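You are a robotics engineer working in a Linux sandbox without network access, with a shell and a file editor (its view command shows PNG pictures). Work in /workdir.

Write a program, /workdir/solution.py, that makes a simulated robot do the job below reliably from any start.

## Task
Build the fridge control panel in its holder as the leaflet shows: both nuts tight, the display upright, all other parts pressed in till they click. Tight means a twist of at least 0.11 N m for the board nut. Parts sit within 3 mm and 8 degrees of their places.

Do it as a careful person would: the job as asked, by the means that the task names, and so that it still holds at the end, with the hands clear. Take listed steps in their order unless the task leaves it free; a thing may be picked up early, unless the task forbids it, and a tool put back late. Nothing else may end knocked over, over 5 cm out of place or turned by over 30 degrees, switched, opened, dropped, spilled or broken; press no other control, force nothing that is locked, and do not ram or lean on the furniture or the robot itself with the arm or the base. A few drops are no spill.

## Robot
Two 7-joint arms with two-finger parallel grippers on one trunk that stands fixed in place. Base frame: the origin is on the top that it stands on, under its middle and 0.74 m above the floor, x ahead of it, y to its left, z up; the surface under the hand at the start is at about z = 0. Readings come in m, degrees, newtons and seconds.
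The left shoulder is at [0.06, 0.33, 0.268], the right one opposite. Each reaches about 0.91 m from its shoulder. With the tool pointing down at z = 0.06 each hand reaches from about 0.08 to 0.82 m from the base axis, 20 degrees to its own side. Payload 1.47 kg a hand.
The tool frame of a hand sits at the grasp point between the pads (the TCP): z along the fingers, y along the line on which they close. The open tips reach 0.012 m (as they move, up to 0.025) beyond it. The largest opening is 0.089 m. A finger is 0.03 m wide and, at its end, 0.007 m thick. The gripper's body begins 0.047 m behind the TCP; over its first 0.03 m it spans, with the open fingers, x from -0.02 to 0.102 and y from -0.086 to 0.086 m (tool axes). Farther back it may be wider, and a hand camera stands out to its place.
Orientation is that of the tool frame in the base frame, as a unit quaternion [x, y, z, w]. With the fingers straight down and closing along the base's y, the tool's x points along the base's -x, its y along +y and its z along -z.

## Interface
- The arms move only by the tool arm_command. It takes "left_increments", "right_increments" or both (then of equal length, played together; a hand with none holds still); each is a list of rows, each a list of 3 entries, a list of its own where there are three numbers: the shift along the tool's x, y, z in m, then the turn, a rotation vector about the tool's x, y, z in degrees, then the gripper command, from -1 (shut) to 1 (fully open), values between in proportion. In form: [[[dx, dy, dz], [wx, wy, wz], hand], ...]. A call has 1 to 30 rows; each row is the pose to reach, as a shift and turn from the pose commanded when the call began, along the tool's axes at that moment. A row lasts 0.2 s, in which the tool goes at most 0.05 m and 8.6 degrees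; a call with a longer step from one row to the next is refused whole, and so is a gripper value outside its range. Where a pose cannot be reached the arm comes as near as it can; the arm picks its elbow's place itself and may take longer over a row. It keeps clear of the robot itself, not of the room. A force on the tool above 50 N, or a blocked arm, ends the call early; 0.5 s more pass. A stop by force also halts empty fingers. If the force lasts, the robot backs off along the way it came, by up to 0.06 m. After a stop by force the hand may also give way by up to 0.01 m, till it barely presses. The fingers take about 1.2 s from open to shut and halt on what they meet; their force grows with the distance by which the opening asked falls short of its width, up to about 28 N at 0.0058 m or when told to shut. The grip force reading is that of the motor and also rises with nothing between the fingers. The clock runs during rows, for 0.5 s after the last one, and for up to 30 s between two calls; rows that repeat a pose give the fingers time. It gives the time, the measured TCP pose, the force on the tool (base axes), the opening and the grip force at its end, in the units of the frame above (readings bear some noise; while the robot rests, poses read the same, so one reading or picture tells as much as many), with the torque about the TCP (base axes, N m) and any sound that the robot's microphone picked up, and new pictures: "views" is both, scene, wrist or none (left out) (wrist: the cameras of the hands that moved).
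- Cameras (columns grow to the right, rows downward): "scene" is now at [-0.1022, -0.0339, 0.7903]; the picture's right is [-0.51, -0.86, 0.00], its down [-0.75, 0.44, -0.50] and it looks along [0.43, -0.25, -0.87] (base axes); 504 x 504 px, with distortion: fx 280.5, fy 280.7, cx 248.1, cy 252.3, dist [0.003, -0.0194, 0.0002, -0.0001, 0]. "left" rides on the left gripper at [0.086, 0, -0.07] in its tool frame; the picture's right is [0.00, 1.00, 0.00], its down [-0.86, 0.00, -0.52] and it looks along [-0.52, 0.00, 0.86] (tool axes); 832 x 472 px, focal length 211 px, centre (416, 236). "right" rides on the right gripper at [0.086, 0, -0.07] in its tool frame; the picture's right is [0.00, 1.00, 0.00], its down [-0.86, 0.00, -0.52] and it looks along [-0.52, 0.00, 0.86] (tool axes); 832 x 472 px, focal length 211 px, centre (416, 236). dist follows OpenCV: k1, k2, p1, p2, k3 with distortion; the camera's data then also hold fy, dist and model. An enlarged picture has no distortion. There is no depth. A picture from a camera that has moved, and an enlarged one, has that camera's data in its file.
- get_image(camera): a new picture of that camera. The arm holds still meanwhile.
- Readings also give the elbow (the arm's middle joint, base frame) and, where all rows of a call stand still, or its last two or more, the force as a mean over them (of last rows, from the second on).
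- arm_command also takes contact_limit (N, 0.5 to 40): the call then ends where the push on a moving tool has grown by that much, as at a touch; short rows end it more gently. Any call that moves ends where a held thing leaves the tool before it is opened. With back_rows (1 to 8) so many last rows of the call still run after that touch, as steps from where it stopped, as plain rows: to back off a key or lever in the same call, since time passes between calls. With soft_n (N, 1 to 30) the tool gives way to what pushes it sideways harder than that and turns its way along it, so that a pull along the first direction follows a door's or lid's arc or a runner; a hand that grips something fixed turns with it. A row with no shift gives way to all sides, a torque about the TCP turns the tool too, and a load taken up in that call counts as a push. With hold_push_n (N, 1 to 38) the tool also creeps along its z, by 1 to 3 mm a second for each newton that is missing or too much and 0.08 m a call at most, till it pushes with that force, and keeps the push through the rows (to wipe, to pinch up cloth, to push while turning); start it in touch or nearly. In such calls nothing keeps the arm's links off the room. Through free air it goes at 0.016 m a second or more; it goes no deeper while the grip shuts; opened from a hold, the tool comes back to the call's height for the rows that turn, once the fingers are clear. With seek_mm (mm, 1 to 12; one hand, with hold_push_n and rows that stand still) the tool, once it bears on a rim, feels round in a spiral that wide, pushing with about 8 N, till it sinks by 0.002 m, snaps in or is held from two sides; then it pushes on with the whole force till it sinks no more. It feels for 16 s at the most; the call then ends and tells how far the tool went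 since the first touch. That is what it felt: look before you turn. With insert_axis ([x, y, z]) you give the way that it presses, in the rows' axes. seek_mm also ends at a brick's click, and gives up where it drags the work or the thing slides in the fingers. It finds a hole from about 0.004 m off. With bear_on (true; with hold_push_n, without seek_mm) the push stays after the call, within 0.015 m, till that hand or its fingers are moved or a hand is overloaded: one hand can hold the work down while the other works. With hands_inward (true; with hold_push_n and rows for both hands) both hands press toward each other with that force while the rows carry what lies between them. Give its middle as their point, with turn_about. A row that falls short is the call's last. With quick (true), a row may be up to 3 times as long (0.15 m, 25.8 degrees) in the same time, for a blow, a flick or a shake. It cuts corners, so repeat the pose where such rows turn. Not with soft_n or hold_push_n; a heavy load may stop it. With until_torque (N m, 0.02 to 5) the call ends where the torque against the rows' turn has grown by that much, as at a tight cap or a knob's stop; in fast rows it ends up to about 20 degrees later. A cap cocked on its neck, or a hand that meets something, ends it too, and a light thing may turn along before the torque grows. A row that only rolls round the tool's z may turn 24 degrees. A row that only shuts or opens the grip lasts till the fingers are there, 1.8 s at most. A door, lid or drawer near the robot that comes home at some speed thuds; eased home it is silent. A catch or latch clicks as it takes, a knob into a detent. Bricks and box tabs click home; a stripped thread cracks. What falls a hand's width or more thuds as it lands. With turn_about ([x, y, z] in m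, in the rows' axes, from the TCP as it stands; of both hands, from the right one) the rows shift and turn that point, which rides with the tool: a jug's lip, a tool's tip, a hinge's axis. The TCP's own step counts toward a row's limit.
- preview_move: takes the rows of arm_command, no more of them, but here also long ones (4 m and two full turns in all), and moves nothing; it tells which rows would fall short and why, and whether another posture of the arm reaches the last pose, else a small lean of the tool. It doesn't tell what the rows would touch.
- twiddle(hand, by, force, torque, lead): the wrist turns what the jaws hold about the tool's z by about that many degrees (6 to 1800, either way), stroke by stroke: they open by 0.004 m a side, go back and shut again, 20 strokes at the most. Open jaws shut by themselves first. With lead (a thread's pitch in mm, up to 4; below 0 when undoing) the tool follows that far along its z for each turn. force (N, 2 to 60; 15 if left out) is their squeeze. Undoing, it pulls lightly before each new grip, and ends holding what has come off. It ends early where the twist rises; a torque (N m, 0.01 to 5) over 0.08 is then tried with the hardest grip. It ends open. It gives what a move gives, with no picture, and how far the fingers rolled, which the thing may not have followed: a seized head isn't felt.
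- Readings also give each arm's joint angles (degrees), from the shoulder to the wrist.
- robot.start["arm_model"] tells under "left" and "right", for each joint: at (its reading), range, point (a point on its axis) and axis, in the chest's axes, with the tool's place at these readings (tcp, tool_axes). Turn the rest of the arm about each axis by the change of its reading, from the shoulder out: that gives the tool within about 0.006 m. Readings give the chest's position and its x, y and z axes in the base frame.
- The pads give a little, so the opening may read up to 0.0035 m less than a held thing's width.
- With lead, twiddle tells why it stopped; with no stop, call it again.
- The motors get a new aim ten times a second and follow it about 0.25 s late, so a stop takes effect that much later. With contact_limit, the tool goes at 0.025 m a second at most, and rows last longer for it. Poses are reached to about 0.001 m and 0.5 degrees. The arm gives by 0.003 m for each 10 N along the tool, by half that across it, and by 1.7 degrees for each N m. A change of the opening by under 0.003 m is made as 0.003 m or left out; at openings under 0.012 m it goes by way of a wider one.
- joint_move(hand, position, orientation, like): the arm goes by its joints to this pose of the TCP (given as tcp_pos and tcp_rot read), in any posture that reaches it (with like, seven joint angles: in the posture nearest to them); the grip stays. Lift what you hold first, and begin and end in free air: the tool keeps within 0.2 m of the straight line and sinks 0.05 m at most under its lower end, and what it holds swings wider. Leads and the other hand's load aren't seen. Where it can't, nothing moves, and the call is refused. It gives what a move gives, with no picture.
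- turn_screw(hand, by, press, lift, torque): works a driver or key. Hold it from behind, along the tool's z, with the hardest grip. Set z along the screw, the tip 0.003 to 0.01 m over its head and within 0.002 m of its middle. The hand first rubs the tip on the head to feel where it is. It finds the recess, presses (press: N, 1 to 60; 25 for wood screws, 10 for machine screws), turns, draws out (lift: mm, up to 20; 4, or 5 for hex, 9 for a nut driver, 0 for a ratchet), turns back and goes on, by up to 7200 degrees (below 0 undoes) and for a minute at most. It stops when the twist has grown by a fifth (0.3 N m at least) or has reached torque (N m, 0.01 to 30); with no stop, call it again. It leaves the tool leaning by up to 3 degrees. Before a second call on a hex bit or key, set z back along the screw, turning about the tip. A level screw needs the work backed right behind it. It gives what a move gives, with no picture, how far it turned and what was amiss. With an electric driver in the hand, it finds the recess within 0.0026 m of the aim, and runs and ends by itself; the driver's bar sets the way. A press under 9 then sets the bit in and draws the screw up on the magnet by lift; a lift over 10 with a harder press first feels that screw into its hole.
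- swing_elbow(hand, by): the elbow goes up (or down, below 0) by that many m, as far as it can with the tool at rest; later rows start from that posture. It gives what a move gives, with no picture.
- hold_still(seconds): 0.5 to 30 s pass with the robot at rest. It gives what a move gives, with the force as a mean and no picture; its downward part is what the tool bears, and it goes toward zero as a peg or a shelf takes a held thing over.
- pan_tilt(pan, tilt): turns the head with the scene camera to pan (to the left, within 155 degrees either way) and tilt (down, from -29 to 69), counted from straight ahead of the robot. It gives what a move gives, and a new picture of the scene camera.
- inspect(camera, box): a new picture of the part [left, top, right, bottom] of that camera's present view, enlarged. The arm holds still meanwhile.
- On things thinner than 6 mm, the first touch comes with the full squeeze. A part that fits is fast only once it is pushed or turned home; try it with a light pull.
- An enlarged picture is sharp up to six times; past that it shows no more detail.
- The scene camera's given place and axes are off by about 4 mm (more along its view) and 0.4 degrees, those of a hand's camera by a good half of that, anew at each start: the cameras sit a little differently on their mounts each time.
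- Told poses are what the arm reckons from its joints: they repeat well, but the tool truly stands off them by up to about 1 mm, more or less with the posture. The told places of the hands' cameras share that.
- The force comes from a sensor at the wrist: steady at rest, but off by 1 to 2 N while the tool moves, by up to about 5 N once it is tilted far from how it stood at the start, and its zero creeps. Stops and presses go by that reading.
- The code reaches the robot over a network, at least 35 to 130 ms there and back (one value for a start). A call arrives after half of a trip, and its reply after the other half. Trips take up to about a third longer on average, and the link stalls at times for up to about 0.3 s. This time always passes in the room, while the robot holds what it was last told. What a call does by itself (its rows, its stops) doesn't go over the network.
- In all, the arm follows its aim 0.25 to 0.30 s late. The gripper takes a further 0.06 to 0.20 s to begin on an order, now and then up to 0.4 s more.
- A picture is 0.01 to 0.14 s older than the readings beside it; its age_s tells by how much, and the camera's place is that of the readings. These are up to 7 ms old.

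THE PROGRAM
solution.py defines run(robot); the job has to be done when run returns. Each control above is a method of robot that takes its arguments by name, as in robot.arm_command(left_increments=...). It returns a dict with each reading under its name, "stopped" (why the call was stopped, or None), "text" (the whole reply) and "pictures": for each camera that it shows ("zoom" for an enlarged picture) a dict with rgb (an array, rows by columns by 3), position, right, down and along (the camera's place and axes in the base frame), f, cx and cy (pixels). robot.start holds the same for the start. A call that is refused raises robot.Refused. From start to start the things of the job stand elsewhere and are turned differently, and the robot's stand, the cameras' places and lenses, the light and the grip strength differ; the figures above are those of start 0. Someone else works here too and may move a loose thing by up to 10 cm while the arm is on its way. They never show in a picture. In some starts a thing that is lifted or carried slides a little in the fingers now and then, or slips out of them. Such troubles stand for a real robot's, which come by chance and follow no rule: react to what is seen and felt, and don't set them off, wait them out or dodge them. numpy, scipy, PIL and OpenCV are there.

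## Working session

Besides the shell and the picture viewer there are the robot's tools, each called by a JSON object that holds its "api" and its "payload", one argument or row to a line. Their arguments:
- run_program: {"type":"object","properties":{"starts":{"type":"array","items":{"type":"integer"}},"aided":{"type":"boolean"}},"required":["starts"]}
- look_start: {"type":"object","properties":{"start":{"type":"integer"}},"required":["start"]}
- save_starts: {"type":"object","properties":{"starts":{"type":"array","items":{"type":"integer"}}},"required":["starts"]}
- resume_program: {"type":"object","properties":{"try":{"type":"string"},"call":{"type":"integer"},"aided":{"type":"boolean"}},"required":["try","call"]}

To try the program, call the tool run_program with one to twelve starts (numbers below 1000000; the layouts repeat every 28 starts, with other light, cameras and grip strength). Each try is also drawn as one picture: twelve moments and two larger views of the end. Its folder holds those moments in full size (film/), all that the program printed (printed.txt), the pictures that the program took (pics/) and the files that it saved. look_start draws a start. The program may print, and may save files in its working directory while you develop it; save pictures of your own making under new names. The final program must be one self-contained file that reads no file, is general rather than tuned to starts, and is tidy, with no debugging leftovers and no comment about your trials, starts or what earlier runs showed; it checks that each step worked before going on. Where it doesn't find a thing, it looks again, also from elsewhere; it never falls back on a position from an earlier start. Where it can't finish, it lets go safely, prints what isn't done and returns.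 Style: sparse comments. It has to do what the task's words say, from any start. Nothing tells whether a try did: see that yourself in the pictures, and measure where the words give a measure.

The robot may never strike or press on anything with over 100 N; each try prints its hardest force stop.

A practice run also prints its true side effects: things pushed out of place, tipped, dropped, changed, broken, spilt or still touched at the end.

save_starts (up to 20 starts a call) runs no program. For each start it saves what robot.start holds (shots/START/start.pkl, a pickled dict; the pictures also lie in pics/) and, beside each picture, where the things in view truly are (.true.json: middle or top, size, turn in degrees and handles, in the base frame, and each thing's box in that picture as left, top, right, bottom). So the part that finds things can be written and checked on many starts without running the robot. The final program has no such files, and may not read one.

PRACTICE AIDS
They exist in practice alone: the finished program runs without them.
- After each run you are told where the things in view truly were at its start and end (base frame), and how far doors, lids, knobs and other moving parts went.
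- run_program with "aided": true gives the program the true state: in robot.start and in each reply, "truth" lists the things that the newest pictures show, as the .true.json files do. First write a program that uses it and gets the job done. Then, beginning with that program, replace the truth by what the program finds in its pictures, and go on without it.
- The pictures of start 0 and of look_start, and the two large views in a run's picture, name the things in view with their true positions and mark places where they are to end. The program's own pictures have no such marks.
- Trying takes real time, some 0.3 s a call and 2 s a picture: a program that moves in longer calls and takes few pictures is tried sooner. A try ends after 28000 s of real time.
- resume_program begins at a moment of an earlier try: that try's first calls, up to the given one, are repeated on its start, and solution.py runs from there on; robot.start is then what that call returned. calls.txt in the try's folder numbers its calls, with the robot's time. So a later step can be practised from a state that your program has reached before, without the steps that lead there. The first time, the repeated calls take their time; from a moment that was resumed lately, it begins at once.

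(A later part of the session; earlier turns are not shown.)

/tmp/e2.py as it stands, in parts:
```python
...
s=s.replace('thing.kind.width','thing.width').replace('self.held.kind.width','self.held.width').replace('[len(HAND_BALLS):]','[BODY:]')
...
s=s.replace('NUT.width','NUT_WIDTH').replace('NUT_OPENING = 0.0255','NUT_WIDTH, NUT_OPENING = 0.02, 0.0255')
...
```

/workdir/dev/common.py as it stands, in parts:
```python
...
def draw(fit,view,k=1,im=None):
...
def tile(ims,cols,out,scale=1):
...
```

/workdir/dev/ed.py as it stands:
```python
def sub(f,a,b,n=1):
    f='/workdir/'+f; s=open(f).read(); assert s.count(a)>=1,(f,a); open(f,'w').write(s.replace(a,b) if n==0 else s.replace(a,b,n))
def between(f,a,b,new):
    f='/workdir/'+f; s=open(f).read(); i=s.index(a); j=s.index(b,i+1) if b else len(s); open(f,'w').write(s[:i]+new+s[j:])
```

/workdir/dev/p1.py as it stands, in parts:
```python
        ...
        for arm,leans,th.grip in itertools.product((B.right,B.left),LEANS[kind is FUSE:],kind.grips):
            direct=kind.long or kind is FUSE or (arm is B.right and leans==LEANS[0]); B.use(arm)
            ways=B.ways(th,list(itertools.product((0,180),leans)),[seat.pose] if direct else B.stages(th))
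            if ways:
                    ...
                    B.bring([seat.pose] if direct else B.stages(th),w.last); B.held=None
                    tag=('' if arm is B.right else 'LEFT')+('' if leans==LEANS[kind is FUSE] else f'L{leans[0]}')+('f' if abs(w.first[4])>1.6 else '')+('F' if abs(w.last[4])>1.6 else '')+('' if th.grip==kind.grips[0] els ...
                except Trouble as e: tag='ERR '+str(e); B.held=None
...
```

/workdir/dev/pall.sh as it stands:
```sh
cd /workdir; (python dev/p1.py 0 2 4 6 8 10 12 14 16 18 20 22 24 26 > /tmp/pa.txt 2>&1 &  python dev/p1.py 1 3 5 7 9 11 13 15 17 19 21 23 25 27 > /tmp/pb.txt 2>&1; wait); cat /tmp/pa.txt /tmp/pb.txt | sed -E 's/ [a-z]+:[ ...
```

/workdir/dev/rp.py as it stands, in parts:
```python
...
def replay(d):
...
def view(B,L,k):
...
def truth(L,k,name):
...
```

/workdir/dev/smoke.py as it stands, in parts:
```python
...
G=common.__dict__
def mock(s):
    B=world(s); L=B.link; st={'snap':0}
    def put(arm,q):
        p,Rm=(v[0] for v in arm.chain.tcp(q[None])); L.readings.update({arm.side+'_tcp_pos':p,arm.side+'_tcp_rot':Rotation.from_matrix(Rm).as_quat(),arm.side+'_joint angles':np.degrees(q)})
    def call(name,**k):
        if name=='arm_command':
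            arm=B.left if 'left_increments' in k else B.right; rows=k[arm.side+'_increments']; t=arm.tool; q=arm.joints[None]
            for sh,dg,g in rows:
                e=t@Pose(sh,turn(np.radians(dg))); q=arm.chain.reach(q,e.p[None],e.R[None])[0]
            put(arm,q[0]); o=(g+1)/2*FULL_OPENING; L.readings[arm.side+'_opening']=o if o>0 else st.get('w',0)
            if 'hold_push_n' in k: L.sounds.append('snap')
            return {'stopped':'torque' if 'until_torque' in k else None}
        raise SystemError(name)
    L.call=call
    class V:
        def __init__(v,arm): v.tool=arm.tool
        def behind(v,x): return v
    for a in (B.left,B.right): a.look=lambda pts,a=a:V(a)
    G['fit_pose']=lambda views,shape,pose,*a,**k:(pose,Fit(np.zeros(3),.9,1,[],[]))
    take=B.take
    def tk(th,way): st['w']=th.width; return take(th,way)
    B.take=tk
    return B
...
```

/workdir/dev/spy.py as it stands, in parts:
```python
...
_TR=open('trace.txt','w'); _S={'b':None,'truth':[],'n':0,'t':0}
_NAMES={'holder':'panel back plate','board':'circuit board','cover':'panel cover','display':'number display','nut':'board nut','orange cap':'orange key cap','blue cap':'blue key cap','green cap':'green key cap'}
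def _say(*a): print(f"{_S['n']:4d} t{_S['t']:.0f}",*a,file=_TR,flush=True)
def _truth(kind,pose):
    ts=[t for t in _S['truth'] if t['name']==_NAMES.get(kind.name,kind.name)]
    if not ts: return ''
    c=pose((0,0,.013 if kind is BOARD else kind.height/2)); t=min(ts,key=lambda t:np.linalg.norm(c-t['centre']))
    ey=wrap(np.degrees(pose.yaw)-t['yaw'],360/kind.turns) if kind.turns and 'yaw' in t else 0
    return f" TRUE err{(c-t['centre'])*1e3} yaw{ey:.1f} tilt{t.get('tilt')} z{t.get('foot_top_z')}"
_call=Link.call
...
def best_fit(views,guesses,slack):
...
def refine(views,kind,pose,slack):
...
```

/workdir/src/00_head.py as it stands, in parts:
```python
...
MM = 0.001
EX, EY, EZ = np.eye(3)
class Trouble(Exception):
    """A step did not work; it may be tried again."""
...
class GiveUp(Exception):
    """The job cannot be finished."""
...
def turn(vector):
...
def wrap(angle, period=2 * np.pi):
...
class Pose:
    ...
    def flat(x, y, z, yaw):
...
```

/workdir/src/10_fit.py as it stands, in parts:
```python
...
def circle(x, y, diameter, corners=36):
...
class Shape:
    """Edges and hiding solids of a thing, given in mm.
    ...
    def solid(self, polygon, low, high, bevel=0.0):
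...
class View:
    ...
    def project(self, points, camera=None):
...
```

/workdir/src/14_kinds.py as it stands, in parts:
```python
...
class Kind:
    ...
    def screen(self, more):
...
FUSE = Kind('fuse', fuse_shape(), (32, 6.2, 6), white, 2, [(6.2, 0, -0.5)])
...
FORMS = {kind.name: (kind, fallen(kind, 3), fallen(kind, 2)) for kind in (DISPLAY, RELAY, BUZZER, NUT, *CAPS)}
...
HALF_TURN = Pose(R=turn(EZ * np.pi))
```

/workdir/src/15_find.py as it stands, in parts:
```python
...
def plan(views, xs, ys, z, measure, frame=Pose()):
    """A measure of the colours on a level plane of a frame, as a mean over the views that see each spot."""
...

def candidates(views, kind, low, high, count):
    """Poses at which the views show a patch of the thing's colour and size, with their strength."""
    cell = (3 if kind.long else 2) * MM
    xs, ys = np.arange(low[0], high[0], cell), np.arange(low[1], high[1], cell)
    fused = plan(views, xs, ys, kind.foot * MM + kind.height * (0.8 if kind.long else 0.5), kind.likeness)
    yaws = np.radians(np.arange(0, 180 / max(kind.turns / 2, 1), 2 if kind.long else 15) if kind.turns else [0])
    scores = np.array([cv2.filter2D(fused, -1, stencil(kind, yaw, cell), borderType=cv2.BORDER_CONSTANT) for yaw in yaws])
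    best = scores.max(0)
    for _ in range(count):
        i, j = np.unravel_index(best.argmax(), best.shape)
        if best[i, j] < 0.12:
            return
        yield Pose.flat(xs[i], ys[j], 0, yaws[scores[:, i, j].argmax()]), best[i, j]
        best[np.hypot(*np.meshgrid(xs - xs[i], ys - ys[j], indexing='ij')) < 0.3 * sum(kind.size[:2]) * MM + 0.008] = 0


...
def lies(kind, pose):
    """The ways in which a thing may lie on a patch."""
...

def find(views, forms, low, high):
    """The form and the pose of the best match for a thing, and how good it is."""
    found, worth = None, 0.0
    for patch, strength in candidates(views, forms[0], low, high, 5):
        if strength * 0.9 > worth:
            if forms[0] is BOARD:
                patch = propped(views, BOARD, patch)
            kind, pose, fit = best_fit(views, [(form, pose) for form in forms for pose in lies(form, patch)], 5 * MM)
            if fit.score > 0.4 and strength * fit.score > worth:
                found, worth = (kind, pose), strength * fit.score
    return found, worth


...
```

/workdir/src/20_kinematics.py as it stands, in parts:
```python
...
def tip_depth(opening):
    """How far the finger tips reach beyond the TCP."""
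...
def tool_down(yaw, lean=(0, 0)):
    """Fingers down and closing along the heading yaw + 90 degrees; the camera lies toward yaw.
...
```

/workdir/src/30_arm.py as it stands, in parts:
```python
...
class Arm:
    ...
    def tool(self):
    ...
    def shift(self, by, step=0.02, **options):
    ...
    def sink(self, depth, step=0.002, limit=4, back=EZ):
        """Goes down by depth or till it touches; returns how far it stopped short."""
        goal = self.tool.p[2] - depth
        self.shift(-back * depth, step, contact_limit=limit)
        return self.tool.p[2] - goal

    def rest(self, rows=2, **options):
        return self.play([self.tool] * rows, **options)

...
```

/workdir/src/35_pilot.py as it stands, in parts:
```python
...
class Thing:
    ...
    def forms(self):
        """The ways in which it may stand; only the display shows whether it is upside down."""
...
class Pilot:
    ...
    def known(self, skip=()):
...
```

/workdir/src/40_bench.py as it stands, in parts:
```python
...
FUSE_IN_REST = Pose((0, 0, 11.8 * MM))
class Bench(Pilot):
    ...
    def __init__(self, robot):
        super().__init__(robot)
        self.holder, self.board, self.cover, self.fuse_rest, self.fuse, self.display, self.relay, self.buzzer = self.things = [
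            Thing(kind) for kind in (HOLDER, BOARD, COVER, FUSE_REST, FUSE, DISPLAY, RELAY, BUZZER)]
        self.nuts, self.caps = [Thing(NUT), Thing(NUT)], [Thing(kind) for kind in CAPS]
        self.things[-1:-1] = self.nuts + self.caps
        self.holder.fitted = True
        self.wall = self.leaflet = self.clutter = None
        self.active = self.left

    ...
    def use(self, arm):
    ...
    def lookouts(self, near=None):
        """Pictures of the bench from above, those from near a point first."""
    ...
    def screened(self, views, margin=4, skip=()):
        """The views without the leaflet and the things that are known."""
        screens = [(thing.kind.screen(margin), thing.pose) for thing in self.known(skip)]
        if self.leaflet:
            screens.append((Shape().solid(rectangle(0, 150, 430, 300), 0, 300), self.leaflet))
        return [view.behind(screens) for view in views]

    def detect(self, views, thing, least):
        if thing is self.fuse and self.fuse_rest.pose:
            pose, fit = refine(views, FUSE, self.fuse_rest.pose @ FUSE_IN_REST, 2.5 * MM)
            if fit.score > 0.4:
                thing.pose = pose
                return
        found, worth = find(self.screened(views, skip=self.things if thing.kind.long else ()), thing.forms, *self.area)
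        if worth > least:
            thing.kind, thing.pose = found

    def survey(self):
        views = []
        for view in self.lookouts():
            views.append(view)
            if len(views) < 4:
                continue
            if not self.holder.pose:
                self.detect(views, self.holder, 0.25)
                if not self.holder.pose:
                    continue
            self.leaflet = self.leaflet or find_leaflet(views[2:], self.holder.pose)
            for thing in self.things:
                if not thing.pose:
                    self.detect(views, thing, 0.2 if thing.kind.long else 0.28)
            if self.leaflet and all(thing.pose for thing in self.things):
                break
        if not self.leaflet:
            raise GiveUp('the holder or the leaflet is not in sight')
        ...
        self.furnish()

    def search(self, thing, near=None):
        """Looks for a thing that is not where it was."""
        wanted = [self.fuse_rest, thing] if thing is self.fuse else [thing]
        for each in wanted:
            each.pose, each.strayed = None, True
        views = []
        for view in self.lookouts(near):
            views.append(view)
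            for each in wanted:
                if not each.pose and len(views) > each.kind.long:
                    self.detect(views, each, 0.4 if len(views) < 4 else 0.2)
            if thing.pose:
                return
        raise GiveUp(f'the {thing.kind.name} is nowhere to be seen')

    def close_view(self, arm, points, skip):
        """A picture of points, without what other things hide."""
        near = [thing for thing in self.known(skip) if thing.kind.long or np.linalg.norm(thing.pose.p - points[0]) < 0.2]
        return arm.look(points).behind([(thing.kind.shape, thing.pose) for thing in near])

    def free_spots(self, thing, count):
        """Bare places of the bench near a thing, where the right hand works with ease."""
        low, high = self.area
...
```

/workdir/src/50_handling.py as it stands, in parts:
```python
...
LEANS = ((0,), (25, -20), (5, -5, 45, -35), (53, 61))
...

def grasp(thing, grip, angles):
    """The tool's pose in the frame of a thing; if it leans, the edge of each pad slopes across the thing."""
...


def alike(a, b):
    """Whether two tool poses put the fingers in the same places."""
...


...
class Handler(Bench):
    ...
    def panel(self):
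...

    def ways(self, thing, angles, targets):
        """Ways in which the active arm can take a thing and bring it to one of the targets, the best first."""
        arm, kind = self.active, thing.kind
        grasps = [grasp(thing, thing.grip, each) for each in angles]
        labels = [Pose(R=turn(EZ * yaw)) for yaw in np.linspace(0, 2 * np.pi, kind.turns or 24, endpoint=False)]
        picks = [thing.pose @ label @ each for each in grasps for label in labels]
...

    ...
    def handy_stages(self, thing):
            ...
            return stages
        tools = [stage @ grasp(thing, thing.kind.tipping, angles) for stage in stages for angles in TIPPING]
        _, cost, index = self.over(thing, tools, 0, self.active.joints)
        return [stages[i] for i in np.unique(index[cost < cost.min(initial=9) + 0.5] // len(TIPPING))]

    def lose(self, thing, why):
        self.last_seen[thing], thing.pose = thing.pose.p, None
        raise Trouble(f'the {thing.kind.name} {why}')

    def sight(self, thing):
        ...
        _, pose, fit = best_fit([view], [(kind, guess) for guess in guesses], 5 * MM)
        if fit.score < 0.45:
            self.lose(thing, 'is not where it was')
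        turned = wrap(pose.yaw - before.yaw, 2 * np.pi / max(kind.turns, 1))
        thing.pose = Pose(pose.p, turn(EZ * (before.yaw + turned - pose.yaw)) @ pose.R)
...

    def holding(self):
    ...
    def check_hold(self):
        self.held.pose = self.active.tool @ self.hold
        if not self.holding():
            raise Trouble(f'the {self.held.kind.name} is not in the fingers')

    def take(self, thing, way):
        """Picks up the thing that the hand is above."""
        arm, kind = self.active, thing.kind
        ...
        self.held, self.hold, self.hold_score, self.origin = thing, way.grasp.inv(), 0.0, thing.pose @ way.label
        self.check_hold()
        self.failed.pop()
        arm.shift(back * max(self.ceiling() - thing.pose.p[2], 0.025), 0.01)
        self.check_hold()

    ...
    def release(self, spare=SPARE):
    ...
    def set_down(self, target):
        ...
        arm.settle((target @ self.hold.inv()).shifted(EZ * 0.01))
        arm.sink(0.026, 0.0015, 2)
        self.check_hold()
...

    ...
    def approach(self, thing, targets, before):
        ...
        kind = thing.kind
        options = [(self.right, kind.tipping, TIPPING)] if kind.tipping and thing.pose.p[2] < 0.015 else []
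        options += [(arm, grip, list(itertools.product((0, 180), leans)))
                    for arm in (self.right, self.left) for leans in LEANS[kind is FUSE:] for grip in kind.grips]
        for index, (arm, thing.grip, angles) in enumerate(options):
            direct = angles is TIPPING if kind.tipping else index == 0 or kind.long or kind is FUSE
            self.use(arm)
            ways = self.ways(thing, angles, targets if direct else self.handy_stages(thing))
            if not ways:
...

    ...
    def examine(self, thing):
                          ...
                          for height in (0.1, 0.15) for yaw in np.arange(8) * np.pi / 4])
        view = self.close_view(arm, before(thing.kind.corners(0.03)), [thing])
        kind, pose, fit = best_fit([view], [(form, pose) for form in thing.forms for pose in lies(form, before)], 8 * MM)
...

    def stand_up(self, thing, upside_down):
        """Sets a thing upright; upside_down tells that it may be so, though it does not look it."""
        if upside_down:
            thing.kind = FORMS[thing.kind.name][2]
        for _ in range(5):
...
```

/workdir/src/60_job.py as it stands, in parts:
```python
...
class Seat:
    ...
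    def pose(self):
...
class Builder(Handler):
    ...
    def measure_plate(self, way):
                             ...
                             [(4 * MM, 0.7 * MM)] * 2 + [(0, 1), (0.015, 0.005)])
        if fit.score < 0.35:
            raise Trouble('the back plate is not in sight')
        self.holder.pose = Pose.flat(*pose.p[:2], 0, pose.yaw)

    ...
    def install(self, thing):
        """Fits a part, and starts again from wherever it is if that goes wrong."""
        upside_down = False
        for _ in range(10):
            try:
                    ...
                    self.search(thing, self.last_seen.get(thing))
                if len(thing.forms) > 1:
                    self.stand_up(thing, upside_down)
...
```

```bash
cd /workdir; cat dev/show.py | head -30; python dev/show.py 2 0.6 027_start20:97,103,254,222; cat /tmp/n3.py; python /tmp/n3.py 027_start20 86 97 | cut -c1-260
```

```text
# show.py cols scale run:idx ...  (pictures by call index; run like 019_start6)
from common import *
if os.path.exists('/tmp/s.png'): os.remove('/tmp/s.png')
ims=[]; L={}
for a in sys.argv[3:]:
    d,ii=a.split(':')
    if d not in L: L[d]=loadlog('runs/'+d,False)
    for i in ii.split(','):
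        if i[0]=='f': im=np.asarray(Image.open(sorted(glob.glob(f'runs/{d}/film/*'))[int(i[1:])]).convert('RGB'))
        else:
            k=int(i)
            while not any('file' in p for p in L[d][k][2].get('pictures',{}).values()): k-=1
            im=bright(np.asarray(Image.open([p for p in L[d][k][2]['pictures'].values() if 'file' in p][-1]['file']).convert('RGB')))
        im=im.copy(); cv2.putText(im,f'{d[4:]}:{i}',(5,22),0,.7,(255,255,0),2); ims.append(im)
tile(ims,int(sys.argv[1]),'/tmp/s.png',float(sys.argv[2]))
import sys; sys.path.insert(0,'dev')
from common import *
d=sys.argv[1]; a,b=int(sys.argv[2]),int(sys.argv[3])
L=loadlog('runs/'+d,False)
np.set_printoptions(precision=0,suppress=True,linewidth=200)
for i,(n,kw,r) in enumerate(L):
    if a<=i<=b and n!='inspect':
        like=np.array(kw['like']) if 'like' in kw else ''
        if 'refused' in r: print(i,n,'REF',np.array(kw['position'])*1e3,like); continue
        t=[l for l in r['text'].split('\n') if any(w in l for w in ('short','near','reach','clear','itself'))]
        print(i,n[:5],np.array(r['right_tcp_pos'])*1e3,np.array(r['right_joint angles']),like,t)
86 arm_c [ 412. -232.   97.] [ 18.   5. -18. 136.  33.  61.  38.]  []
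87 joint [ 371. -243.   68.] [ 30.  10. -12. 133.  -1.  65.  80.] [ 31.  10. -13. 133.  -1.  65.  79.] []
88 joint [ 416. -238.   80.] [ 44.  16. -10. 129. -35.  70. 120.] [ 43.  16.  -8. 129. -36.  70. 121.] []
89 joint [ 417. -239.   74.] [ 53.  13. -10. 143. -63.  64. 153.] [ 55.  13. -12. 143. -63.  64. 153.] []
90 arm_c [ 418. -240.   41.] [ 52.  20. -10. 141. -65.  62. 157.]  []
91 arm_c [ 418. -239.   26.] [ 52.  22. -10. 140. -66.  60. 159.]  []
92 arm_c [ 418. -239.   26.] [ 52.  22. -10. 140. -66.  60. 159.]  []
93 arm_c [ 417. -240.   96.] [ 52.   9.  -9. 143. -62.  67. 150.]  []
94 arm_c [ 418. -239.   95.] [ 52.   9. -10. 143. -62.  67. 150.]  []
95 joint [ 396. -221.   98.] [ 45.   1. -12. 141. -33.  58. 132.] [ 47.   1. -14. 141. -33.  58. 132.] []
96 joint [ 430. -176.  150.] [ 41.  -7. -18. 138.  -3.  49. 115.] [ 41.  -7. -18. 138.  -3.  49. 115.] []
```

View /tmp/s.png

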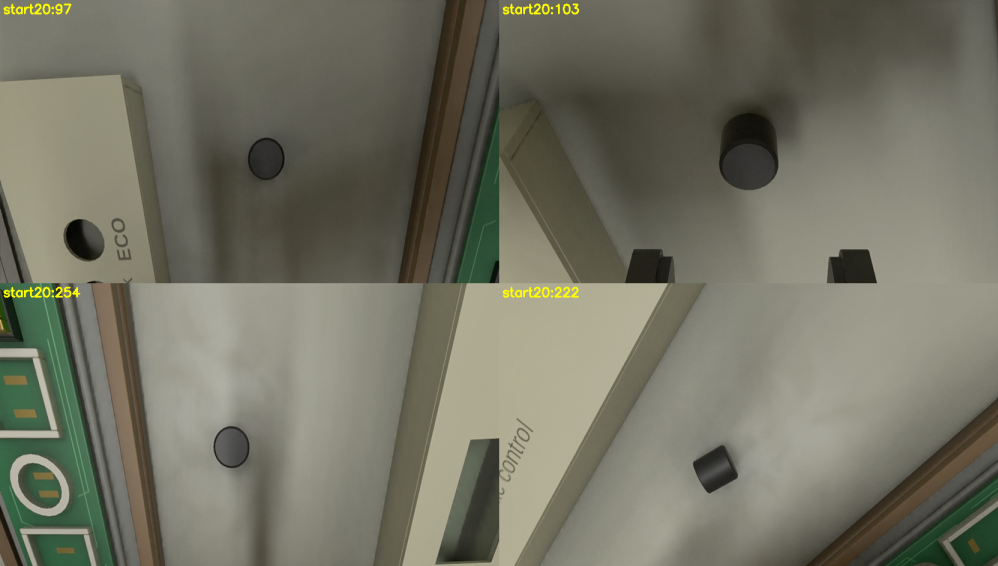

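```bash
cd /workdir; grep -A1 "sink.* of 26" runs/027_start20/trace.txt | grep -v "^--" | paste - - | cut -c1-110 | head -24; python /tmp/n3.py 027_start20 206 217 | cut -c1-200; echo; grep -v "fit aim\|fit measure\|stroke" runs/027_start1/trace.txt | grep -A3 "DROPPED" | cut -c1-170 | sed -E 's/ TRUE err/ e/; s/ tilt0.0//'; tail -12 runs/027_start1/trace.txt | cut -c1-200;  grep -A12 "DROPPED fuse" runs/027_start4/trace.txt | cut -c1-170 | sed -E 's/ TRUE err/ e/; s/ tilt0.0//'
```

```text
  69 t102 sink 15.7 of 26 F[0.3 0.  1. ]	  71 t106 tip_over /lying
  91 t135 sink 11.3 of 26 F[0.2 0.5 1. ]	  93 t139 tip_over 
 161 t227 sink 17.6 of 26 F[-0.1 -0.1  0.5]	 163 t230 put_down 
 175 t254 sink 9.9 of 26 F[0.5 0.1 0.7]	 177 t257 tip_over /lying
 193 t281 sink 16.2 of 26 F[ 0.1 -0.2  1. ]	 195 t284 put_down 
 215 t316 sink 18.1 of 26 F[ 0.7 -0.7  1.1]	 217 t319 tip_over 
 248 t365 sink 17.9 of 26 F[0.1 0.  0.4]	 250 t369 tip_over 
 316 t437 sink 16.1 of 26 F[ 0.2 -0.7  0.9]	 318 t440 put_down 
 336 t468 sink 9.8 of 26 F[ 0.4 -0.3  1. ]	 338 t472 tip_over /lying
 355 t497 sink 15.3 of 26 F[ 0.1 -0.5  0.7]	 357 t500 put_down 
 372 t528 sink 17.1 of 26 F[1.2 0.3 2.2]	 374 t531 tip_over 
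 404 t579 sink 5.0 of 26 F[ 0.3 -0.6  0.5]	 406 t582 tip_over 
 477 t675 sink 17.5 of 26 F[ 0.2 -0.3  0.7]	 479 t678 put_down 
 491 t700 sink 10.1 of 26 F[0.3 0.  0.9]	 493 t704 tip_over /lying
 508 t727 sink 15.4 of 26 F[ 0.  -0.4  0.3]	 510 t731 put_down 
 531 t762 sink 22.2 of 26 F[0.7 0.2 0.4]	 533 t765 tip_over 
 549 t790 sink 16.6 of 26 F[ 0.3 -0.1  0.4]	 551 t793 put_down 
 570 t823 sink 17.7 of 26 F[ 0.4 -0.2  0.6]	 572 t827 tip_over 
 656 t939 sink 17.3 of 26 F[-0.2 -0.4  0.7]	 658 t943 put_down 
 673 t967 sink 9.5 of 26 F[0.4 0.3 0.9]	 675 t971 tip_over /lying
 693 t996 sink 15.7 of 26 F[ 0.  -0.4  0.6]	 695 t1000 put_down 
 710 t1027 sink 17.0 of 26 F[ 0.  -0.2  0.1]	 712 t1031 tip_over 
 735 t1069 sink 16.8 of 26 F[ 0.1 -0.3  0.6]	 737 t1073 put_down 
 756 t1099 sink 23.5 of 26 F[ 0.9 -0.1  2.8]	 758 t1102 tip_over 
206 arm_c [ 414. -120.   97.] [  18.   10.  -13.  142. -105.  -29. -122.]  []
207 joint_move REF [385. -97.  83.] [ 13.  21. -12. 150. -81. -48. -64.]
208 joint [415.   4. 124.] [ 27.  15.  -6. 146. -62. -37. -91.] [ 29.  15.  -8. 146. -63. -37. -90.] []
209 joint [430.  43. 122.] [ 39.  21.  -2. 150. -20. -46. -59.] [ 40.  20.  -4. 150. -21. -46. -58.] []
210 joint [432.  -1.  91.] [ 51.  26.   1. 153.  22. -55. -26.] [ 51.  26.   0. 153.  21. -55. -25.] []
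211 joint [ 394. -111.   74.] [ 62.  31.   5. 157.  63. -64.   7.] [ 63.  31.   5. 157.  63. -64.   7.] []
212 arm_c [ 396. -111.   40.] [ 62.  40.   4. 154.  59. -67.  13.]  []
213 arm_c [ 394. -111.   41.] [ 62.  39.   4. 154.  60. -66.  13.]  []
214 arm_c [ 395. -111.   40.] [ 62.  40.   4. 154.  59. -67.  13.]  []
215 arm_c [ 395. -110.   32.] [ 62.  42.   4. 154.  58. -68.  14.]  []
216 arm_c [ 395. -110.   32.] [ 62.  42.   4. 154.  58. -68.  14.]  []
217 arm_c [ 394. -111.   96.] [ 62.  26.   6. 158.  66. -62.   3.]  []

  50 t75 DROPPED board
  50 t75 RAISE fit Trouble the board is not in the fingers
  57 t84 search board [119.7 -36.2   0.8] e[-1.9  0.9  0.8] yaw0.1 tilt0 z[0.0, 0.026]
  67 t102   best sight board s0.87 m0.98 n865 d[ 2.   0.3 -0.2] tilt0.4  e[0.6 1.  0.6] yaw0.0 tilt0 z[0.0, 0.026]
--
  94 t142 DROPPED nut
  94 t142 RAISE fit Trouble the nut is not in the fingers
  99 t153 search nut [246.3 -16.6   0. ] e[-0.7  0.4 -0.5] yaw0.0 tilt0 z[0.0, 0.011]
 102 t157   best examine nut s0.96 m0.60 n84 d[-0.1  0.4  0. ]  e[-0.8  0.8 -0.5] yaw0.0 tilt0 z[0.0, 0.011]
--
 282 t474 DROPPED nut
 282 t474 RAISE fit Trouble the nut is not in the fingers
 287 t484 search nut [ 293.4 -414.5    0. ] e[-1.6 -0.5 -0.5] yaw0.0 tilt0 z[0.0, 0.011]
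 290 t488   best examine nut s0.55 m0.60 n84 d[ 1.2 -0.6  0. ]  e[-0.4 -1.1 -0.5] yaw0.0 tilt0 z[0.0, 0.011]
--
 466 t805 DROPPED fuse
 466 t805 RAISE fit Trouble the fuse is not in the fingers
 470 t812 search fuse [377.2  56.9   0. ] e[0.2 0.9 0. ] yaw-7.5 tilt54 z[-0.001, 0.008]
 474 t818   best sight fuse s0.79 m0.60 n96 d[0.7 0.1 0. ]  e[0.9 1.  0. ] yaw0.4 tilt54 z[-0.001, 0.008]
 501 t853 push True ((12, 20, 28, 37),)
 503 t855   refine fuse s0.93 n96 d[-0.1  1.8  0. ] tilt0.0  TRUE err[ 0.9 -0.   0. ] yaw-0.2 tilt76 z[0.034, 0.042]
 507 t861 RAISE fit Trouble the buzzer is out of reach
 509 t863 RAISE fit Trouble the buzzer is out of reach
 511 t865 RAISE fit Trouble the buzzer is out of reach
 513 t867 RAISE fit Trouble the buzzer is out of reach
 515 t869 RAISE fit Trouble the buzzer is out of reach
 517 t871 RAISE fit Trouble the buzzer is out of reach
 519 t872 RAISE fit Trouble the buzzer is out of reach
 521 t874 RAISE fit Trouble the buzzer is out of reach
 523 t876 RAISE fit Trouble the buzzer is out of reach
 525 t878 RAISE fit Trouble the buzzer is out of reach
 539 t896 DROPPED fuse
 539 t896 RAISE fit Trouble the fuse is not in the fingers
 544 t904 search fuse [289.3  68.3  11.8] e[-75.7  38.3  11.8] yaw-79.3 tilt128 z[-0.001, 0.008]
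 548 t911   best sight fuse s0.33 m0.60 n96 d[2.3 2.  0. ]  e[-73.4  40.4  11.8] yaw-75.1 tilt128 z[-0.001, 0.008]
 548 t911 RAISE take Trouble the fuse is not where it was
 553 t919 search fuse [290.1  68.8  11.8] e[-74.9  38.8  11.8] yaw-78.7 tilt128 z[-0.001, 0.008]
 557 t926   best sight fuse s0.35 m0.60 n96 d[1.7 1.4 0. ]  e[-73.3  40.2  11.8] yaw-79.8 tilt128 z[-0.001, 0.008]
 557 t926 RAISE take Trouble the fuse is not where it was
 562 t934 search fuse [290.1  68.9  11.8] e[-74.9  38.9  11.8] yaw-82.2 tilt128 z[-0.001, 0.008]
 566 t941   best sight fuse s0.36 m0.60 n96 d[1.7 1.2 0. ]  e[-73.3  40.1  11.8] yaw-75.1 tilt128 z[-0.001, 0.008]
 566 t941 RAISE take Trouble the fuse is not where it was
 571 t949 search fuse [289.3  67.9  11.8] e[-75.7  37.9  11.8] yaw-79.3 tilt128 z[-0.001, 0.008]
 575 t956   best sight fuse s0.42 m0.60 n96 d[2.  2.7 0. ]  e[-73.6  40.6  11.8] yaw-77.1 tilt128 z[-0.001, 0.008]
```

```bash
cd /workdir; cat > dev/f2.py <<'E'
from rp import *
ims=[]
for run,ks in (('027_start16',(109,76)),('027_start1',(102,290))):
    B,L=replay(run)
    for k in ks:
        v=view(B,L,k); t=min(truth(L,k,'board nut'),key=lambda t:np.linalg.norm(v.camera.p-t['centre'])); p=Pose.flat(*t['centre'][:2],0,0); out=[]
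        for f in FORMS['nut'][:2]:
            kd,q,fit=best_fit([v],[(f,x) for x in lies(f,p)],8*MM); out.append((fit.score,fit,q))
        print(k,[round(o[0],2) for o in out]); s,fit,q=max(out,key=lambda o:o[0]); c=v.project(q.p).astype(int)
        ims.append(draw(fit,v,3)[max(c[1]-50,0)*3:(c[1]+50)*3,(c[0]-50)*3:(c[0]+50)*3])
tile(ims,4,'/tmp/s.png',.85)
E
python dev/f2.py
```

```text
109 [0.49, 0.27]
76 [0.25, 0.58]
102 [0.96, 0.23]
290 [0.6, 0.28]
```

View /tmp/s.png

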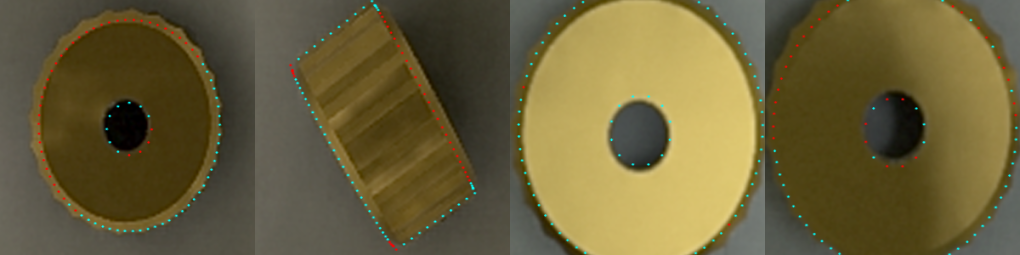

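```bash
cd /workdir; python - <<'E'
import sys; sys.path.insert(0,'dev')
from ed import *
f='src/30_arm.py'
between(f,'''        """Goes down by depth or till it touches''','    def rest(','''        """Goes down by depth or till it touches twice at one height; returns how far it stopped short."""
        goal, before = self.tool.p[2] - depth, np.inf
        for _ in range(5):
            stopped = self.shift(back * (goal - self.tool.p[2]), step, contact_limit=limit)['stopped']
            if not stopped or before - self.tool.p[2] < MM or self.tool.p[2] - goal < MM:
                break
            before = self.tool.p[2]
        return self.tool.p[2] - goal

''')
f='src/50_handling.py'
between(f,"LEANS = ","SPARE =",'''STANCES = [  # lean in degrees and sideways shift in mm; the plainest first
    [(0, 0)], [(25, 0), (-20, 0)], [(0, 11), (0, -11), (45, 0), (-35, 0)], [(53, 0), (61, 0)]]
TIPPING = (0, 58, 0)  # heading, lean and shift
''')
between(f,"def grasp(","def alike(",'''def grasp(thing, grip, stance):
    """The tool's pose in the frame of a thing; if it leans, the edge of each pad slopes across the thing."""
    (width, along, tip), (heading, lean) = np.array(grip) * MM, np.radians(stance[:2])
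    R, side = tool_down(heading) @ turn(EY * lean), -np.sign(lean)
    slope = np.tan(abs(lean))
    low = max(min(tip, 3 * MM), tip - min(8 * MM, 0.02 * slope), MM - thing.pose.p[2])
    behind = side * max((tip - low) / slope, 3.3 * MM) if lean else (stance[2] - 0.9 * bool(stance[2])) * MM
    corner = (along + behind * np.cos(heading), 0, low)
    return Pose(corner - R @ ((0.9 + 15.8 * side) * abs(side) * MM, 0, tip_depth(width)), R)


''')
sub(f,"def ways(self, thing, angles, targets):","def ways(self, thing, stances, targets):")
sub(f,"for each in angles]\n        labels","for stance in stances]\n        labels".replace("for stance","for stance"))
sub(f,"grasps = [grasp(thing, thing.grip, each) for stance in stances]","grasps = [grasp(thing, thing.grip, stance) for stance in stances]")
sub(f,'''        tools = [stage @ grasp(thing, thing.kind.tipping, angles) for stage in stages for angles in TIPPING]
''','''        tools = [stage @ grasp(thing, thing.kind.tipping, TIPPING) for stage in stages]
''')
sub(f,"np.unique(index[cost < cost.min(initial=9) + 0.5] // len(TIPPING))","np.unique(index[cost < cost.min(initial=9) + 0.5])")
between(f,"        options = [(self.right, kind.tipping","            self.use(arm)\n",'''        options = [(self.right, kind.tipping, [TIPPING])] if kind.tipping and thing.pose.p[2] < 0.015 else []
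        options += [(arm, grip, [(heading, *stance) for heading in (0, 180) for stance in stances])
                    for arm in (self.right, self.left) for stances in STANCES[kind is FUSE:] for grip in kind.grips]
        for index, (arm, thing.grip, stances) in enumerate(options):
            direct = thing.grip is kind.tipping if kind.tipping else index == 0 or kind.long or kind is FUSE
''')
sub(f,"self.ways(thing, angles, targets if","self.ways(thing, stances, targets if")
sub(f,"arm.sink(0.026, 0.0015, 2)","arm.sink(0.026, 0.0015, 3)")
sub(f,'''        if fit.score < 0.45:
            self.lose(thing, 'is not where it was')
        thing.kind, thing.pose = kind, pose''','''        if fit.score < 0.35:
            self.lose(thing, 'is not where it was')
        thing.kind, thing.pose = kind, pose''')
sub(f,'''    def lose(self, thing, why):
        self.last_seen[thing], thing.pose = thing.pose.p, None
        raise Trouble(f'the {thing.kind.name} {why}')
''','''    def lose(self, thing):
        if thing.pose is self.find_spot:
            self.ghosts.append((thing.kind.screen(2), thing.pose))
        self.last_seen[thing], thing.pose = thing.pose.p, None
        raise Trouble(f'the {thing.kind.name} is not where it was seen')
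''')
sub(f,"self.lose(thing, 'is not where it was')","self.lose(thing)",0)
f='src/40_bench.py'
sub(f,'''        self.wall = self.leaflet = self.clutter = None
''','''        self.wall = self.leaflet = self.clutter = self.find_spot = None
        self.ghosts = []  # what was taken for a thing from afar and was none
''')
between(f,"    def search(self","    def close_view(",'''    def search(self, thing, near=None):
        """Looks for a thing that is not where it was."""
        wanted = [self.fuse_rest, thing] if thing is self.fuse else [thing]
        for each in wanted:
            each.pose, each.strayed = None, True
        views = []
        for view in self.lookouts(near):
            views.append(view)
            for each in wanted:
                if not each.pose and len(views) > each.kind.long:
                    screens = self.ghosts if each is thing else []
                    self.detect([view.behind(screens) for view in views], each, 0.4 if len(views) < 4 else 0.2)
            if thing.pose:
                break
        else:
            self.ghosts = []
            self.detect(views, thing, 0.15)
        if not thing.pose:
            raise GiveUp(f'the {thing.kind.name} is nowhere to be seen')
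        self.find_spot = thing.pose

''')
f='src/60_job.py'
sub(f,'''        upside_down = False
        for _ in range(10):''','''        upside_down, self.ghosts = False, []
        for _ in range(14):''')
E
cat > dev/f3.py <<'E'
from rp import *
for run,ks in (('027_start4',(544,553)),('027_start1',(470,))):
    B,L=replay(run)
    ins=[k for k in range(40) if L[k][0]=='inspect'][6:]
    for kk in [ins[:4]]+[[k] for k in ks]:
        vs=[view(B,L,k) for k in kk]
        p,fit=refine(vs,FUSE,B.fuse_rest.pose@FUSE_IN_REST,2.5*MM); f,w=find(B.screened(vs,skip=[B.fuse]),[FUSE],*B.area)
        print(run,kk,round(fit.score,2),fit.count,f and f[1].p,round(w,2))
E
python dev/f3.py; grep -h "survey" runs/02[07]*/trace.txt | grep -c "fuse\["
```

```text
027_start4 [18, 22, 24, 29] 0.57 288 [ 0.0981 -0.2873  0.    ] 0.34
027_start4 [544] 0.45 96 [ 0.1175 -0.3358  0.    ] 0.41
027_start4 [553] 0.47 96 [ 0.1173 -0.3428  0.    ] 0.45
027_start1 [17, 21, 23, 28] 0.82 384 [ 0.0942 -0.0255  0.    ] 0.45
027_start1 [470] 0.38 96 [0.3772 0.0569 0.    ] 0.47
16
```

```bash
cd /workdir; python dev/show.py 2 0.7 027_start4:544,548 027_start1:470,474
```

```text
(no output)
```

View /tmp/s.png

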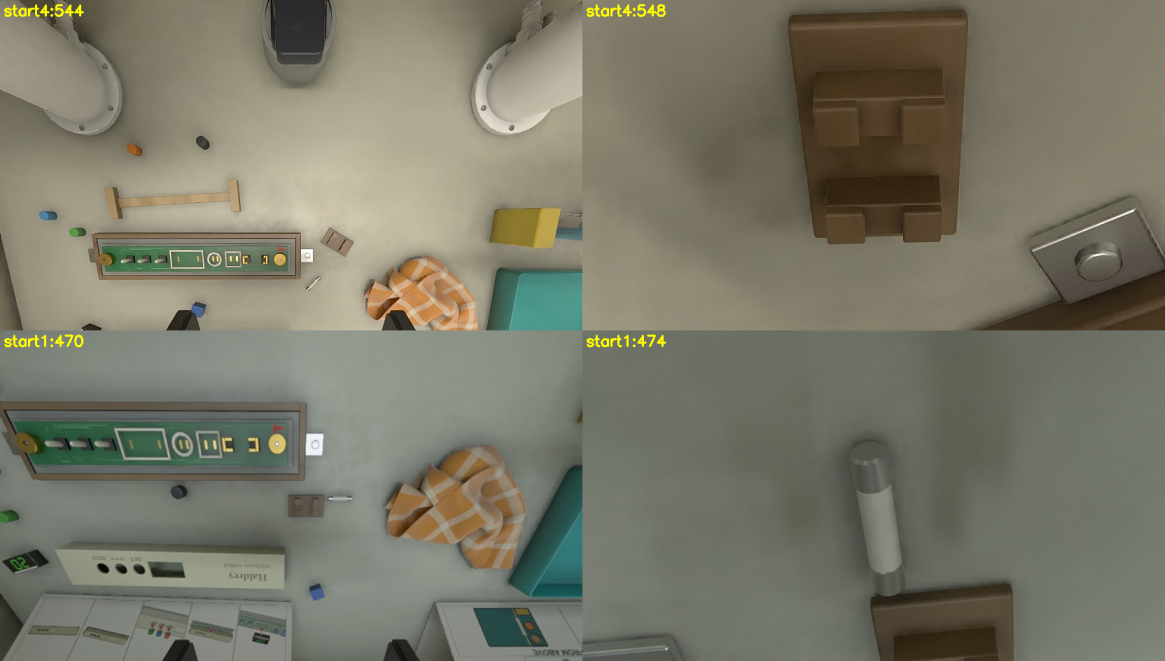

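```bash
cd /workdir; python - <<'E'
import sys; sys.path.insert(0,'dev')
from ed import *
f='src/15_find.py'
sub(f,"def candidates(views, kind, low, high, count):","def candidates(views, kind, low, high, level):")
sub(f,"plan(views, xs, ys, kind.foot * MM + kind.height","plan(views, xs, ys, level + kind.foot * MM + kind.height")
sub(f,"    for _ in range(count):\n        i, j","    for _ in range(5):\n        i, j")
sub(f,"Pose.flat(xs[i], ys[j], 0, yaws","Pose.flat(xs[i], ys[j], level, yaws")
sub(f,'''def find(views, forms, low, high):
    """The form and the pose of the best match for a thing, and how good it is."""''','''def find(views, forms, low, high, level=0.0):
    """The form and the pose of the best match for a thing in an area, and how good it is."""''')
sub(f,"candidates(views, forms[0], low, high, 5)","candidates(views, forms[0], low, high, level)")
f='src/40_bench.py'
sub(f,"self.clutter = self.find_spot = None","self.clutter = None")
sub(f,'''        """The views without the leaflet and the things that are known."""
        screens = [(thing.kind.screen(margin), thing.pose) for thing in self.known(skip)]
''','''        """The views without the arms' feet, the leaflet and the things that are known."""
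        screens = [(thing.kind.screen(margin), thing.pose) for thing in self.known(skip)]
        screens += [(Shape().solid(circle(0, 0, 140, 12), -1, 20), Pose(arm.chain.shoulder * [1, 1, 0])) for arm in (self.left, self.right)]
''')
between(f,"    def detect(self","    def survey(",'''    def detect(self, views, thing, least):
        if thing is self.fuse and self.fuse_rest.pose:
            pose, fit = refine(views, FUSE, self.fuse_rest.pose @ FUSE_IN_REST, 2.5 * MM)
            if fit.score > 0.4:
                thing.pose = pose
                return
        found, worth = find(self.screened(views, skip=self.things if thing.kind.long else ()), thing.forms, *self.area)
        if worth > least:
            thing.kind, thing.pose = found

    def detect_on_top(self, views, thing, least):
        """Looks for a small thing on the long ones."""
        long = [other for other in self.known() if other.kind.long]
        views = self.screened(views, skip=long)
        for other in [other for other in long if not other.fitted] + [other for other in long if other.fitted][-1:]:
            corners = other.pose(other.kind.corners(0.03))
            level = other.pose.p[2] + other.kind.height + 6 * MM * (other is self.holder)
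            found, worth = find(views, thing.forms, corners.min(0), corners.max(0), level)
            if worth > least:
                (thing.kind, thing.pose), least = found, worth

''')
between(f,"    def search(self","    def close_view(",'''    def search(self, thing, near=None):
        """Looks for a thing that is not where it was."""
        wanted = [self.fuse_rest, thing] if thing is self.fuse else [thing]
        for each in wanted:
            each.pose, each.strayed = None, True
        views = []
        for view in self.lookouts(near):
            views.append(view)
            fresh = [view.behind(self.ghosts) for view in views]
            for each in wanted:
                if not each.pose and len(views) > each.kind.long:
                    self.detect(fresh if each is thing else views, each, 0.4 if len(views) < 4 else 0.2)
            if not thing.pose and not thing.kind.long and len(views) > 3:
                self.detect_on_top(fresh, thing, 0.35 if len(views) < 7 else 0.2)
            if thing.pose:
                return
        self.ghosts = []
        self.detect(views, thing, 0.12)
        if not thing.pose:
            raise GiveUp(f'the {thing.kind.name} is nowhere to be seen')

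''')
f='src/50_handling.py'
sub(f,"        if thing.pose is self.find_spot:\n","        if thing.strayed and not thing.kind.long:\n")
between(f,'''        view = self.close_view(arm, before(thing.kind.corners(0.03)), [thing])''','''    def stand_up(''','''        view = self.close_view(arm, before(thing.kind.corners(0.04)), [thing, self.fuse_rest, *self.panel[:2]])
        found, worth = find([view], thing.forms, before.p - 0.045, before.p + 0.045, before.p[2])
        if worth < 0.2:
            self.lose(thing)
        thing.kind, thing.pose = found
        if thing.kind.tipping and abs(wrap(thing.pose.yaw - before.yaw)) > np.pi / 2:
            thing.pose = thing.pose @ HALF_TURN

''')
sub(f,'''        if upside_down:
            thing.kind =''','''        if upside_down and thing.kind.name in FORMS:
            thing.kind =''')
sub('src/60_job.py',"if len(thing.forms) > 1:","if thing.strayed and not thing.kind.long:")
E
cat > dev/f4.py <<'E'
from rp import *
import re,time
for run in sys.argv[1:]:
    B,L=replay(run)
    for l in open(f'runs/{run}/trace.txt'):
        m=re.match(r' *(\d+) t\d+ +best (examine|sight) ([a-z ]+?)(/\w+)? s(\S+)',l)
        if not m or m[3] in('board','cover') or (m[2]=='sight' and m[3]!='fuse'): continue
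        k=int(m[1]); name=m[3]; v=view(B,L,k); nm={'display':'number display','nut':'board nut','orange cap':'orange key cap'}.get(name,name)
        ts=truth(L,k,nm)
        t=min(ts,key=lambda t:np.linalg.norm(v.camera.p-t['centre'])); c=np.array(t['centre']); z=0 if c[2]<.03 else .029
        if name=='fuse' and run=='027_start4' and k>540: c=B.fuse_rest.pose.p; z=.0118
        elif name=='fuse' and c[2]>.01: z=.0118
        F=FORMS[name][:2] if name in FORMS else [FUSE]; f,w=find([v],F,c-.045,c+.045,z)
        print(k,name[:3],t['tilt'],f and F.index(f[0]),f'{w:.2f}',end=' | ')
    print()
E
python dev/f4.py 027_start16 027_start20 027_start1 027_start4
```

```text
76 nut 90 1 0.50 | 109 nut 180 0 0.48 | 112 nut 180 0 0.45 | 295 rel 90 1 0.69 | 349 rel 180 0 0.69 | 352 rel 180 0 0.70 | 420 rel 180 0 0.65 | 440 rel 90 1 0.73 | 478 rel 0 0 0.60 | 
75 buz 90 1 0.85 | 97 buz 178 0 0.83 | 100 buz 178 0 0.87 | 148 buz 180 0 0.49 | 181 buz 90 1 0.83 | 222 buz 90 1 0.91 | 229 buz 90 1 0.88 | 254 buz 180 0 0.76 | 321 buz 180 0 0.80 | 342 buz 90 1 0.82 | 379 buz 90 1 0.91 | 386 buz 90 1 0.85 | 410 buz 180 0 0.82 | 467 buz 180 0 0.42 | 497 buz 90 1 0.77 | 538 buz 90 1 0.89 | 577 buz 180 0 0.94 | 584 buz 180 0 0.69 | 646 buz 180 0 0.39 | 679 buz 90 1 0.80 | 717 buz 90 1 0.88 | 724 buz 90 1 0.87 | 763 buz 90 1 0.88 | 776 buz 90 1 0.90 | 814 buz 90 1 0.89 | 
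102 nut 0 0 0.90 | 290 nut 0 0 0.52 | 460 fus 9 0 0.92 | 474 fus 54 0 0.55 | 
117 nut 0 0 0.62 | 360 nut 180 0 0.80 | 531 fus 9 0 0.84 | 548 fus 128 0 0.40 | 557 fus 128 0 0.42 | 566 fus 128 0 0.43 | 575 fus 128 None 0.00 | 584 fus 128 0 0.16 | 593 fus 128 None 0.00 | 602 fus 128 None 0.00 | 611 fus 128 0 0.27 | 620 fus 128 0 0.28 | 
```

```bash
cd /workdir; for n in board cover fuse nut relay display buzzer "orange cap" "blue cap" "green cap"; do echo -n "$n: "; grep -hE "best (sight )?$n s" runs/0{18,19,20,27}_*/trace.txt | sed -E 's/.* s([01]\.[0-9]+) .*/\1/' | sort -n | awk '{a[NR]=$1} END{for(i=1;i<=8&&i<=NR;i++) printf "%s ",a[i]; print "... median",a[int(NR/2)],"n",NR}'; done
```

```text
board: 0.86 0.86 0.86 0.86 0.86 0.86 0.86 0.87 ... median 0.87 n 24
cover: 0.88 0.89 0.91 0.93 0.94 0.95 ... median 0.91 n 6
fuse: 0.33 0.35 0.35 0.36 0.36 0.36 0.38 0.40 ... median 0.79 n 20
nut: 0.75 0.75 0.77 0.77 0.83 0.89 0.89 0.89 ... median 0.91 n 41
relay: 0.73 0.75 0.78 0.78 0.78 0.78 0.79 0.79 ... median 0.87 n 984
display: 0.91 0.91 0.94 0.98 0.98 0.99 0.99 0.99 ... median 0.98 n 9
buzzer: 0.40 0.79 0.80 0.81 0.81 0.81 0.81 0.81 ... median 0.94 n 22
orange cap: 0.87 0.93 0.94 0.96 0.96 0.97 0.98 0.98 ... median 0.96 n 9
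blue cap: 0.81 0.85 0.86 0.88 0.90 0.95 0.98 0.98 ... median 0.88 n 9
green cap: 0.18 0.18 0.18 0.21 0.27 0.28 0.30 0.82 ... median 0.30 n 14grep: runs/018_*/trace.txt: No such file or directory
grep: runs/018_*/trace.txt: No such file or directory
grep: runs/018_*/trace.txt: No such file or directory
grep: runs/018_*/trace.txt: No such file or directory
grep: runs/018_*/trace.txt: No such file or directory
grep: runs/018_*/trace.txt: No such file or directory
grep: runs/018_*/trace.txt: No such file or directory
grep: runs/018_*/trace.txt: No such file or directory
grep: runs/018_*/trace.txt: No such file or directory
grep: runs/018_*/trace.txt: No such file or directory
```

```bash
cd /workdir; python - <<'E'
import sys; sys.path.insert(0,'dev')
from ed import *
f='src/50_handling.py'
sub(f,"if fit.score < 0.45:\n            self.lose(thing)\n        turned","if fit.score < 0.52:\n            self.lose(thing)\n        turned")
sub(f,'''        self.check_hold()
        self.failed.pop()
''','''        if not self.holding():
            self.release()
            self.lose(thing)
        self.failed.pop()
''')
f='dev/p1.py'
sub(f,"LEANS[kind is FUSE:]","STANCES[kind is FUSE:]"); sub(f,"leans==LEANS[0]","leans==STANCES[0]"); sub(f,"list(itertools.product((0,180),leans))","[(h,*x) for h in (0,180) for x in leans]")
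sub(f,"leans==LEANS[kind is FUSE] else f'L{leans[0]}'","leans==STANCES[kind is FUSE] else f'L{STANCES.index(leans)}'")
sub('dev/smoke.py',"    take=B.take\n","    G['find']=lambda views,forms,low,high,level=0:([(t.kind,t.pose) for t in B.things if t.kind in forms and t.strayed][0],.9)\n    take=B.take\n")
E
python dev/smoke.py 1 2>&1 | tail; python dev/p1.py 1 3 8 14 17; sed -n '/def take/,/def bring/p' src/50_handling.py
```

```text
    self.tip_over(thing)
    ~~~~~~~~~~~~~^^^^^^^
  File "/workdir/src/50_handling.py", line 225, in tip_over
    target = self.fetch(thing, [(stage @ turned).shifted(EZ * 0.012) for stage in self.stages(thing)])
  File "/workdir/src/50_handling.py", line 215, in fetch
    way, direct = self.approach(thing, targets, before)
                  ~~~~~~~~~~~~~^^^^^^^^^^^^^^^^^^^^^^^^
  File "/workdir/src/50_handling.py", line 210, in approach
    raise Trouble(f'the {kind.name} is out of reach')
common.Trouble: the buzzer is out of reach
1 18 boar:5+2 nut:1+2 nut:2+3 fuse:2+1 buzzL2:1+1 rela:2+2 disp:2+2 cove:2+2 oranL1:1+1 blue:1+1 gree:2+1
3 no orange cap
3 no green cap
3 19 boar:3+1 nutL2fF:5+2 nutL2fF:1+1 fuse:5+1 buzz:1+2 rela:1+1 dispL1fF:3+1 cove:4+1 blue:3+2
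8 no nut
8 17 boarf:4+5 nut:1+1 fuse:3+1 buzz:1+1 rela:2+1 disp:3+2 cove:2+2 oranL1:2+2 blueL2:1+1 gree:3+2
14 no nut
14 16 boar:3+1 nutf:4+5 fuse:2+1 buzz:2+2 rela:1+1 disp:3+2 cove:2+2 oranL1fF:5+1 blueL3:5+2 gree:3+1
17 25 boar:4+1 nut:2+3 nutf:4+4 fuse:2+1 buzz:2+2 relaL2:1+1 dispL2:2+1 cove:2+2 oranL1fF:5+1 blue:5+2 greeL1fF:4+1
    def take(self, thing, way):
        """Picks up the thing that the hand is above."""
        arm, kind = self.active, thing.kind
        self.sight(thing)
        goal = thing.pose @ way.label @ way.grasp
        if self.grip_space(thing, thing.pose.p[2]).hand_clearance(goal.p[None], goal.R[None]) < -MM:
            raise Trouble(f'the {kind.name} needs another grip')
        self.failed.append(goal)
        back = retreat(goal.p, goal.R)
        arm.settle(goal.shifted(back * 0.018))
        if arm.sink(0.018, 0.003, 5, back) > 1.5 * MM:
            raise Trouble(f'the fingers do not get round the {kind.name}')
        arm.set_grip(0)
        self.held, self.hold, self.hold_score, self.origin = thing, way.grasp.inv(), 0.0, thing.pose @ way.label
        if not self.holding():
            self.release()
            self.lose(thing)
        self.failed.pop()
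        arm.shift(back * max(self.ceiling() - thing.pose.p[2], 0.025), 0.01)
        self.check_hold()

    def bring(self, targets, near):
```

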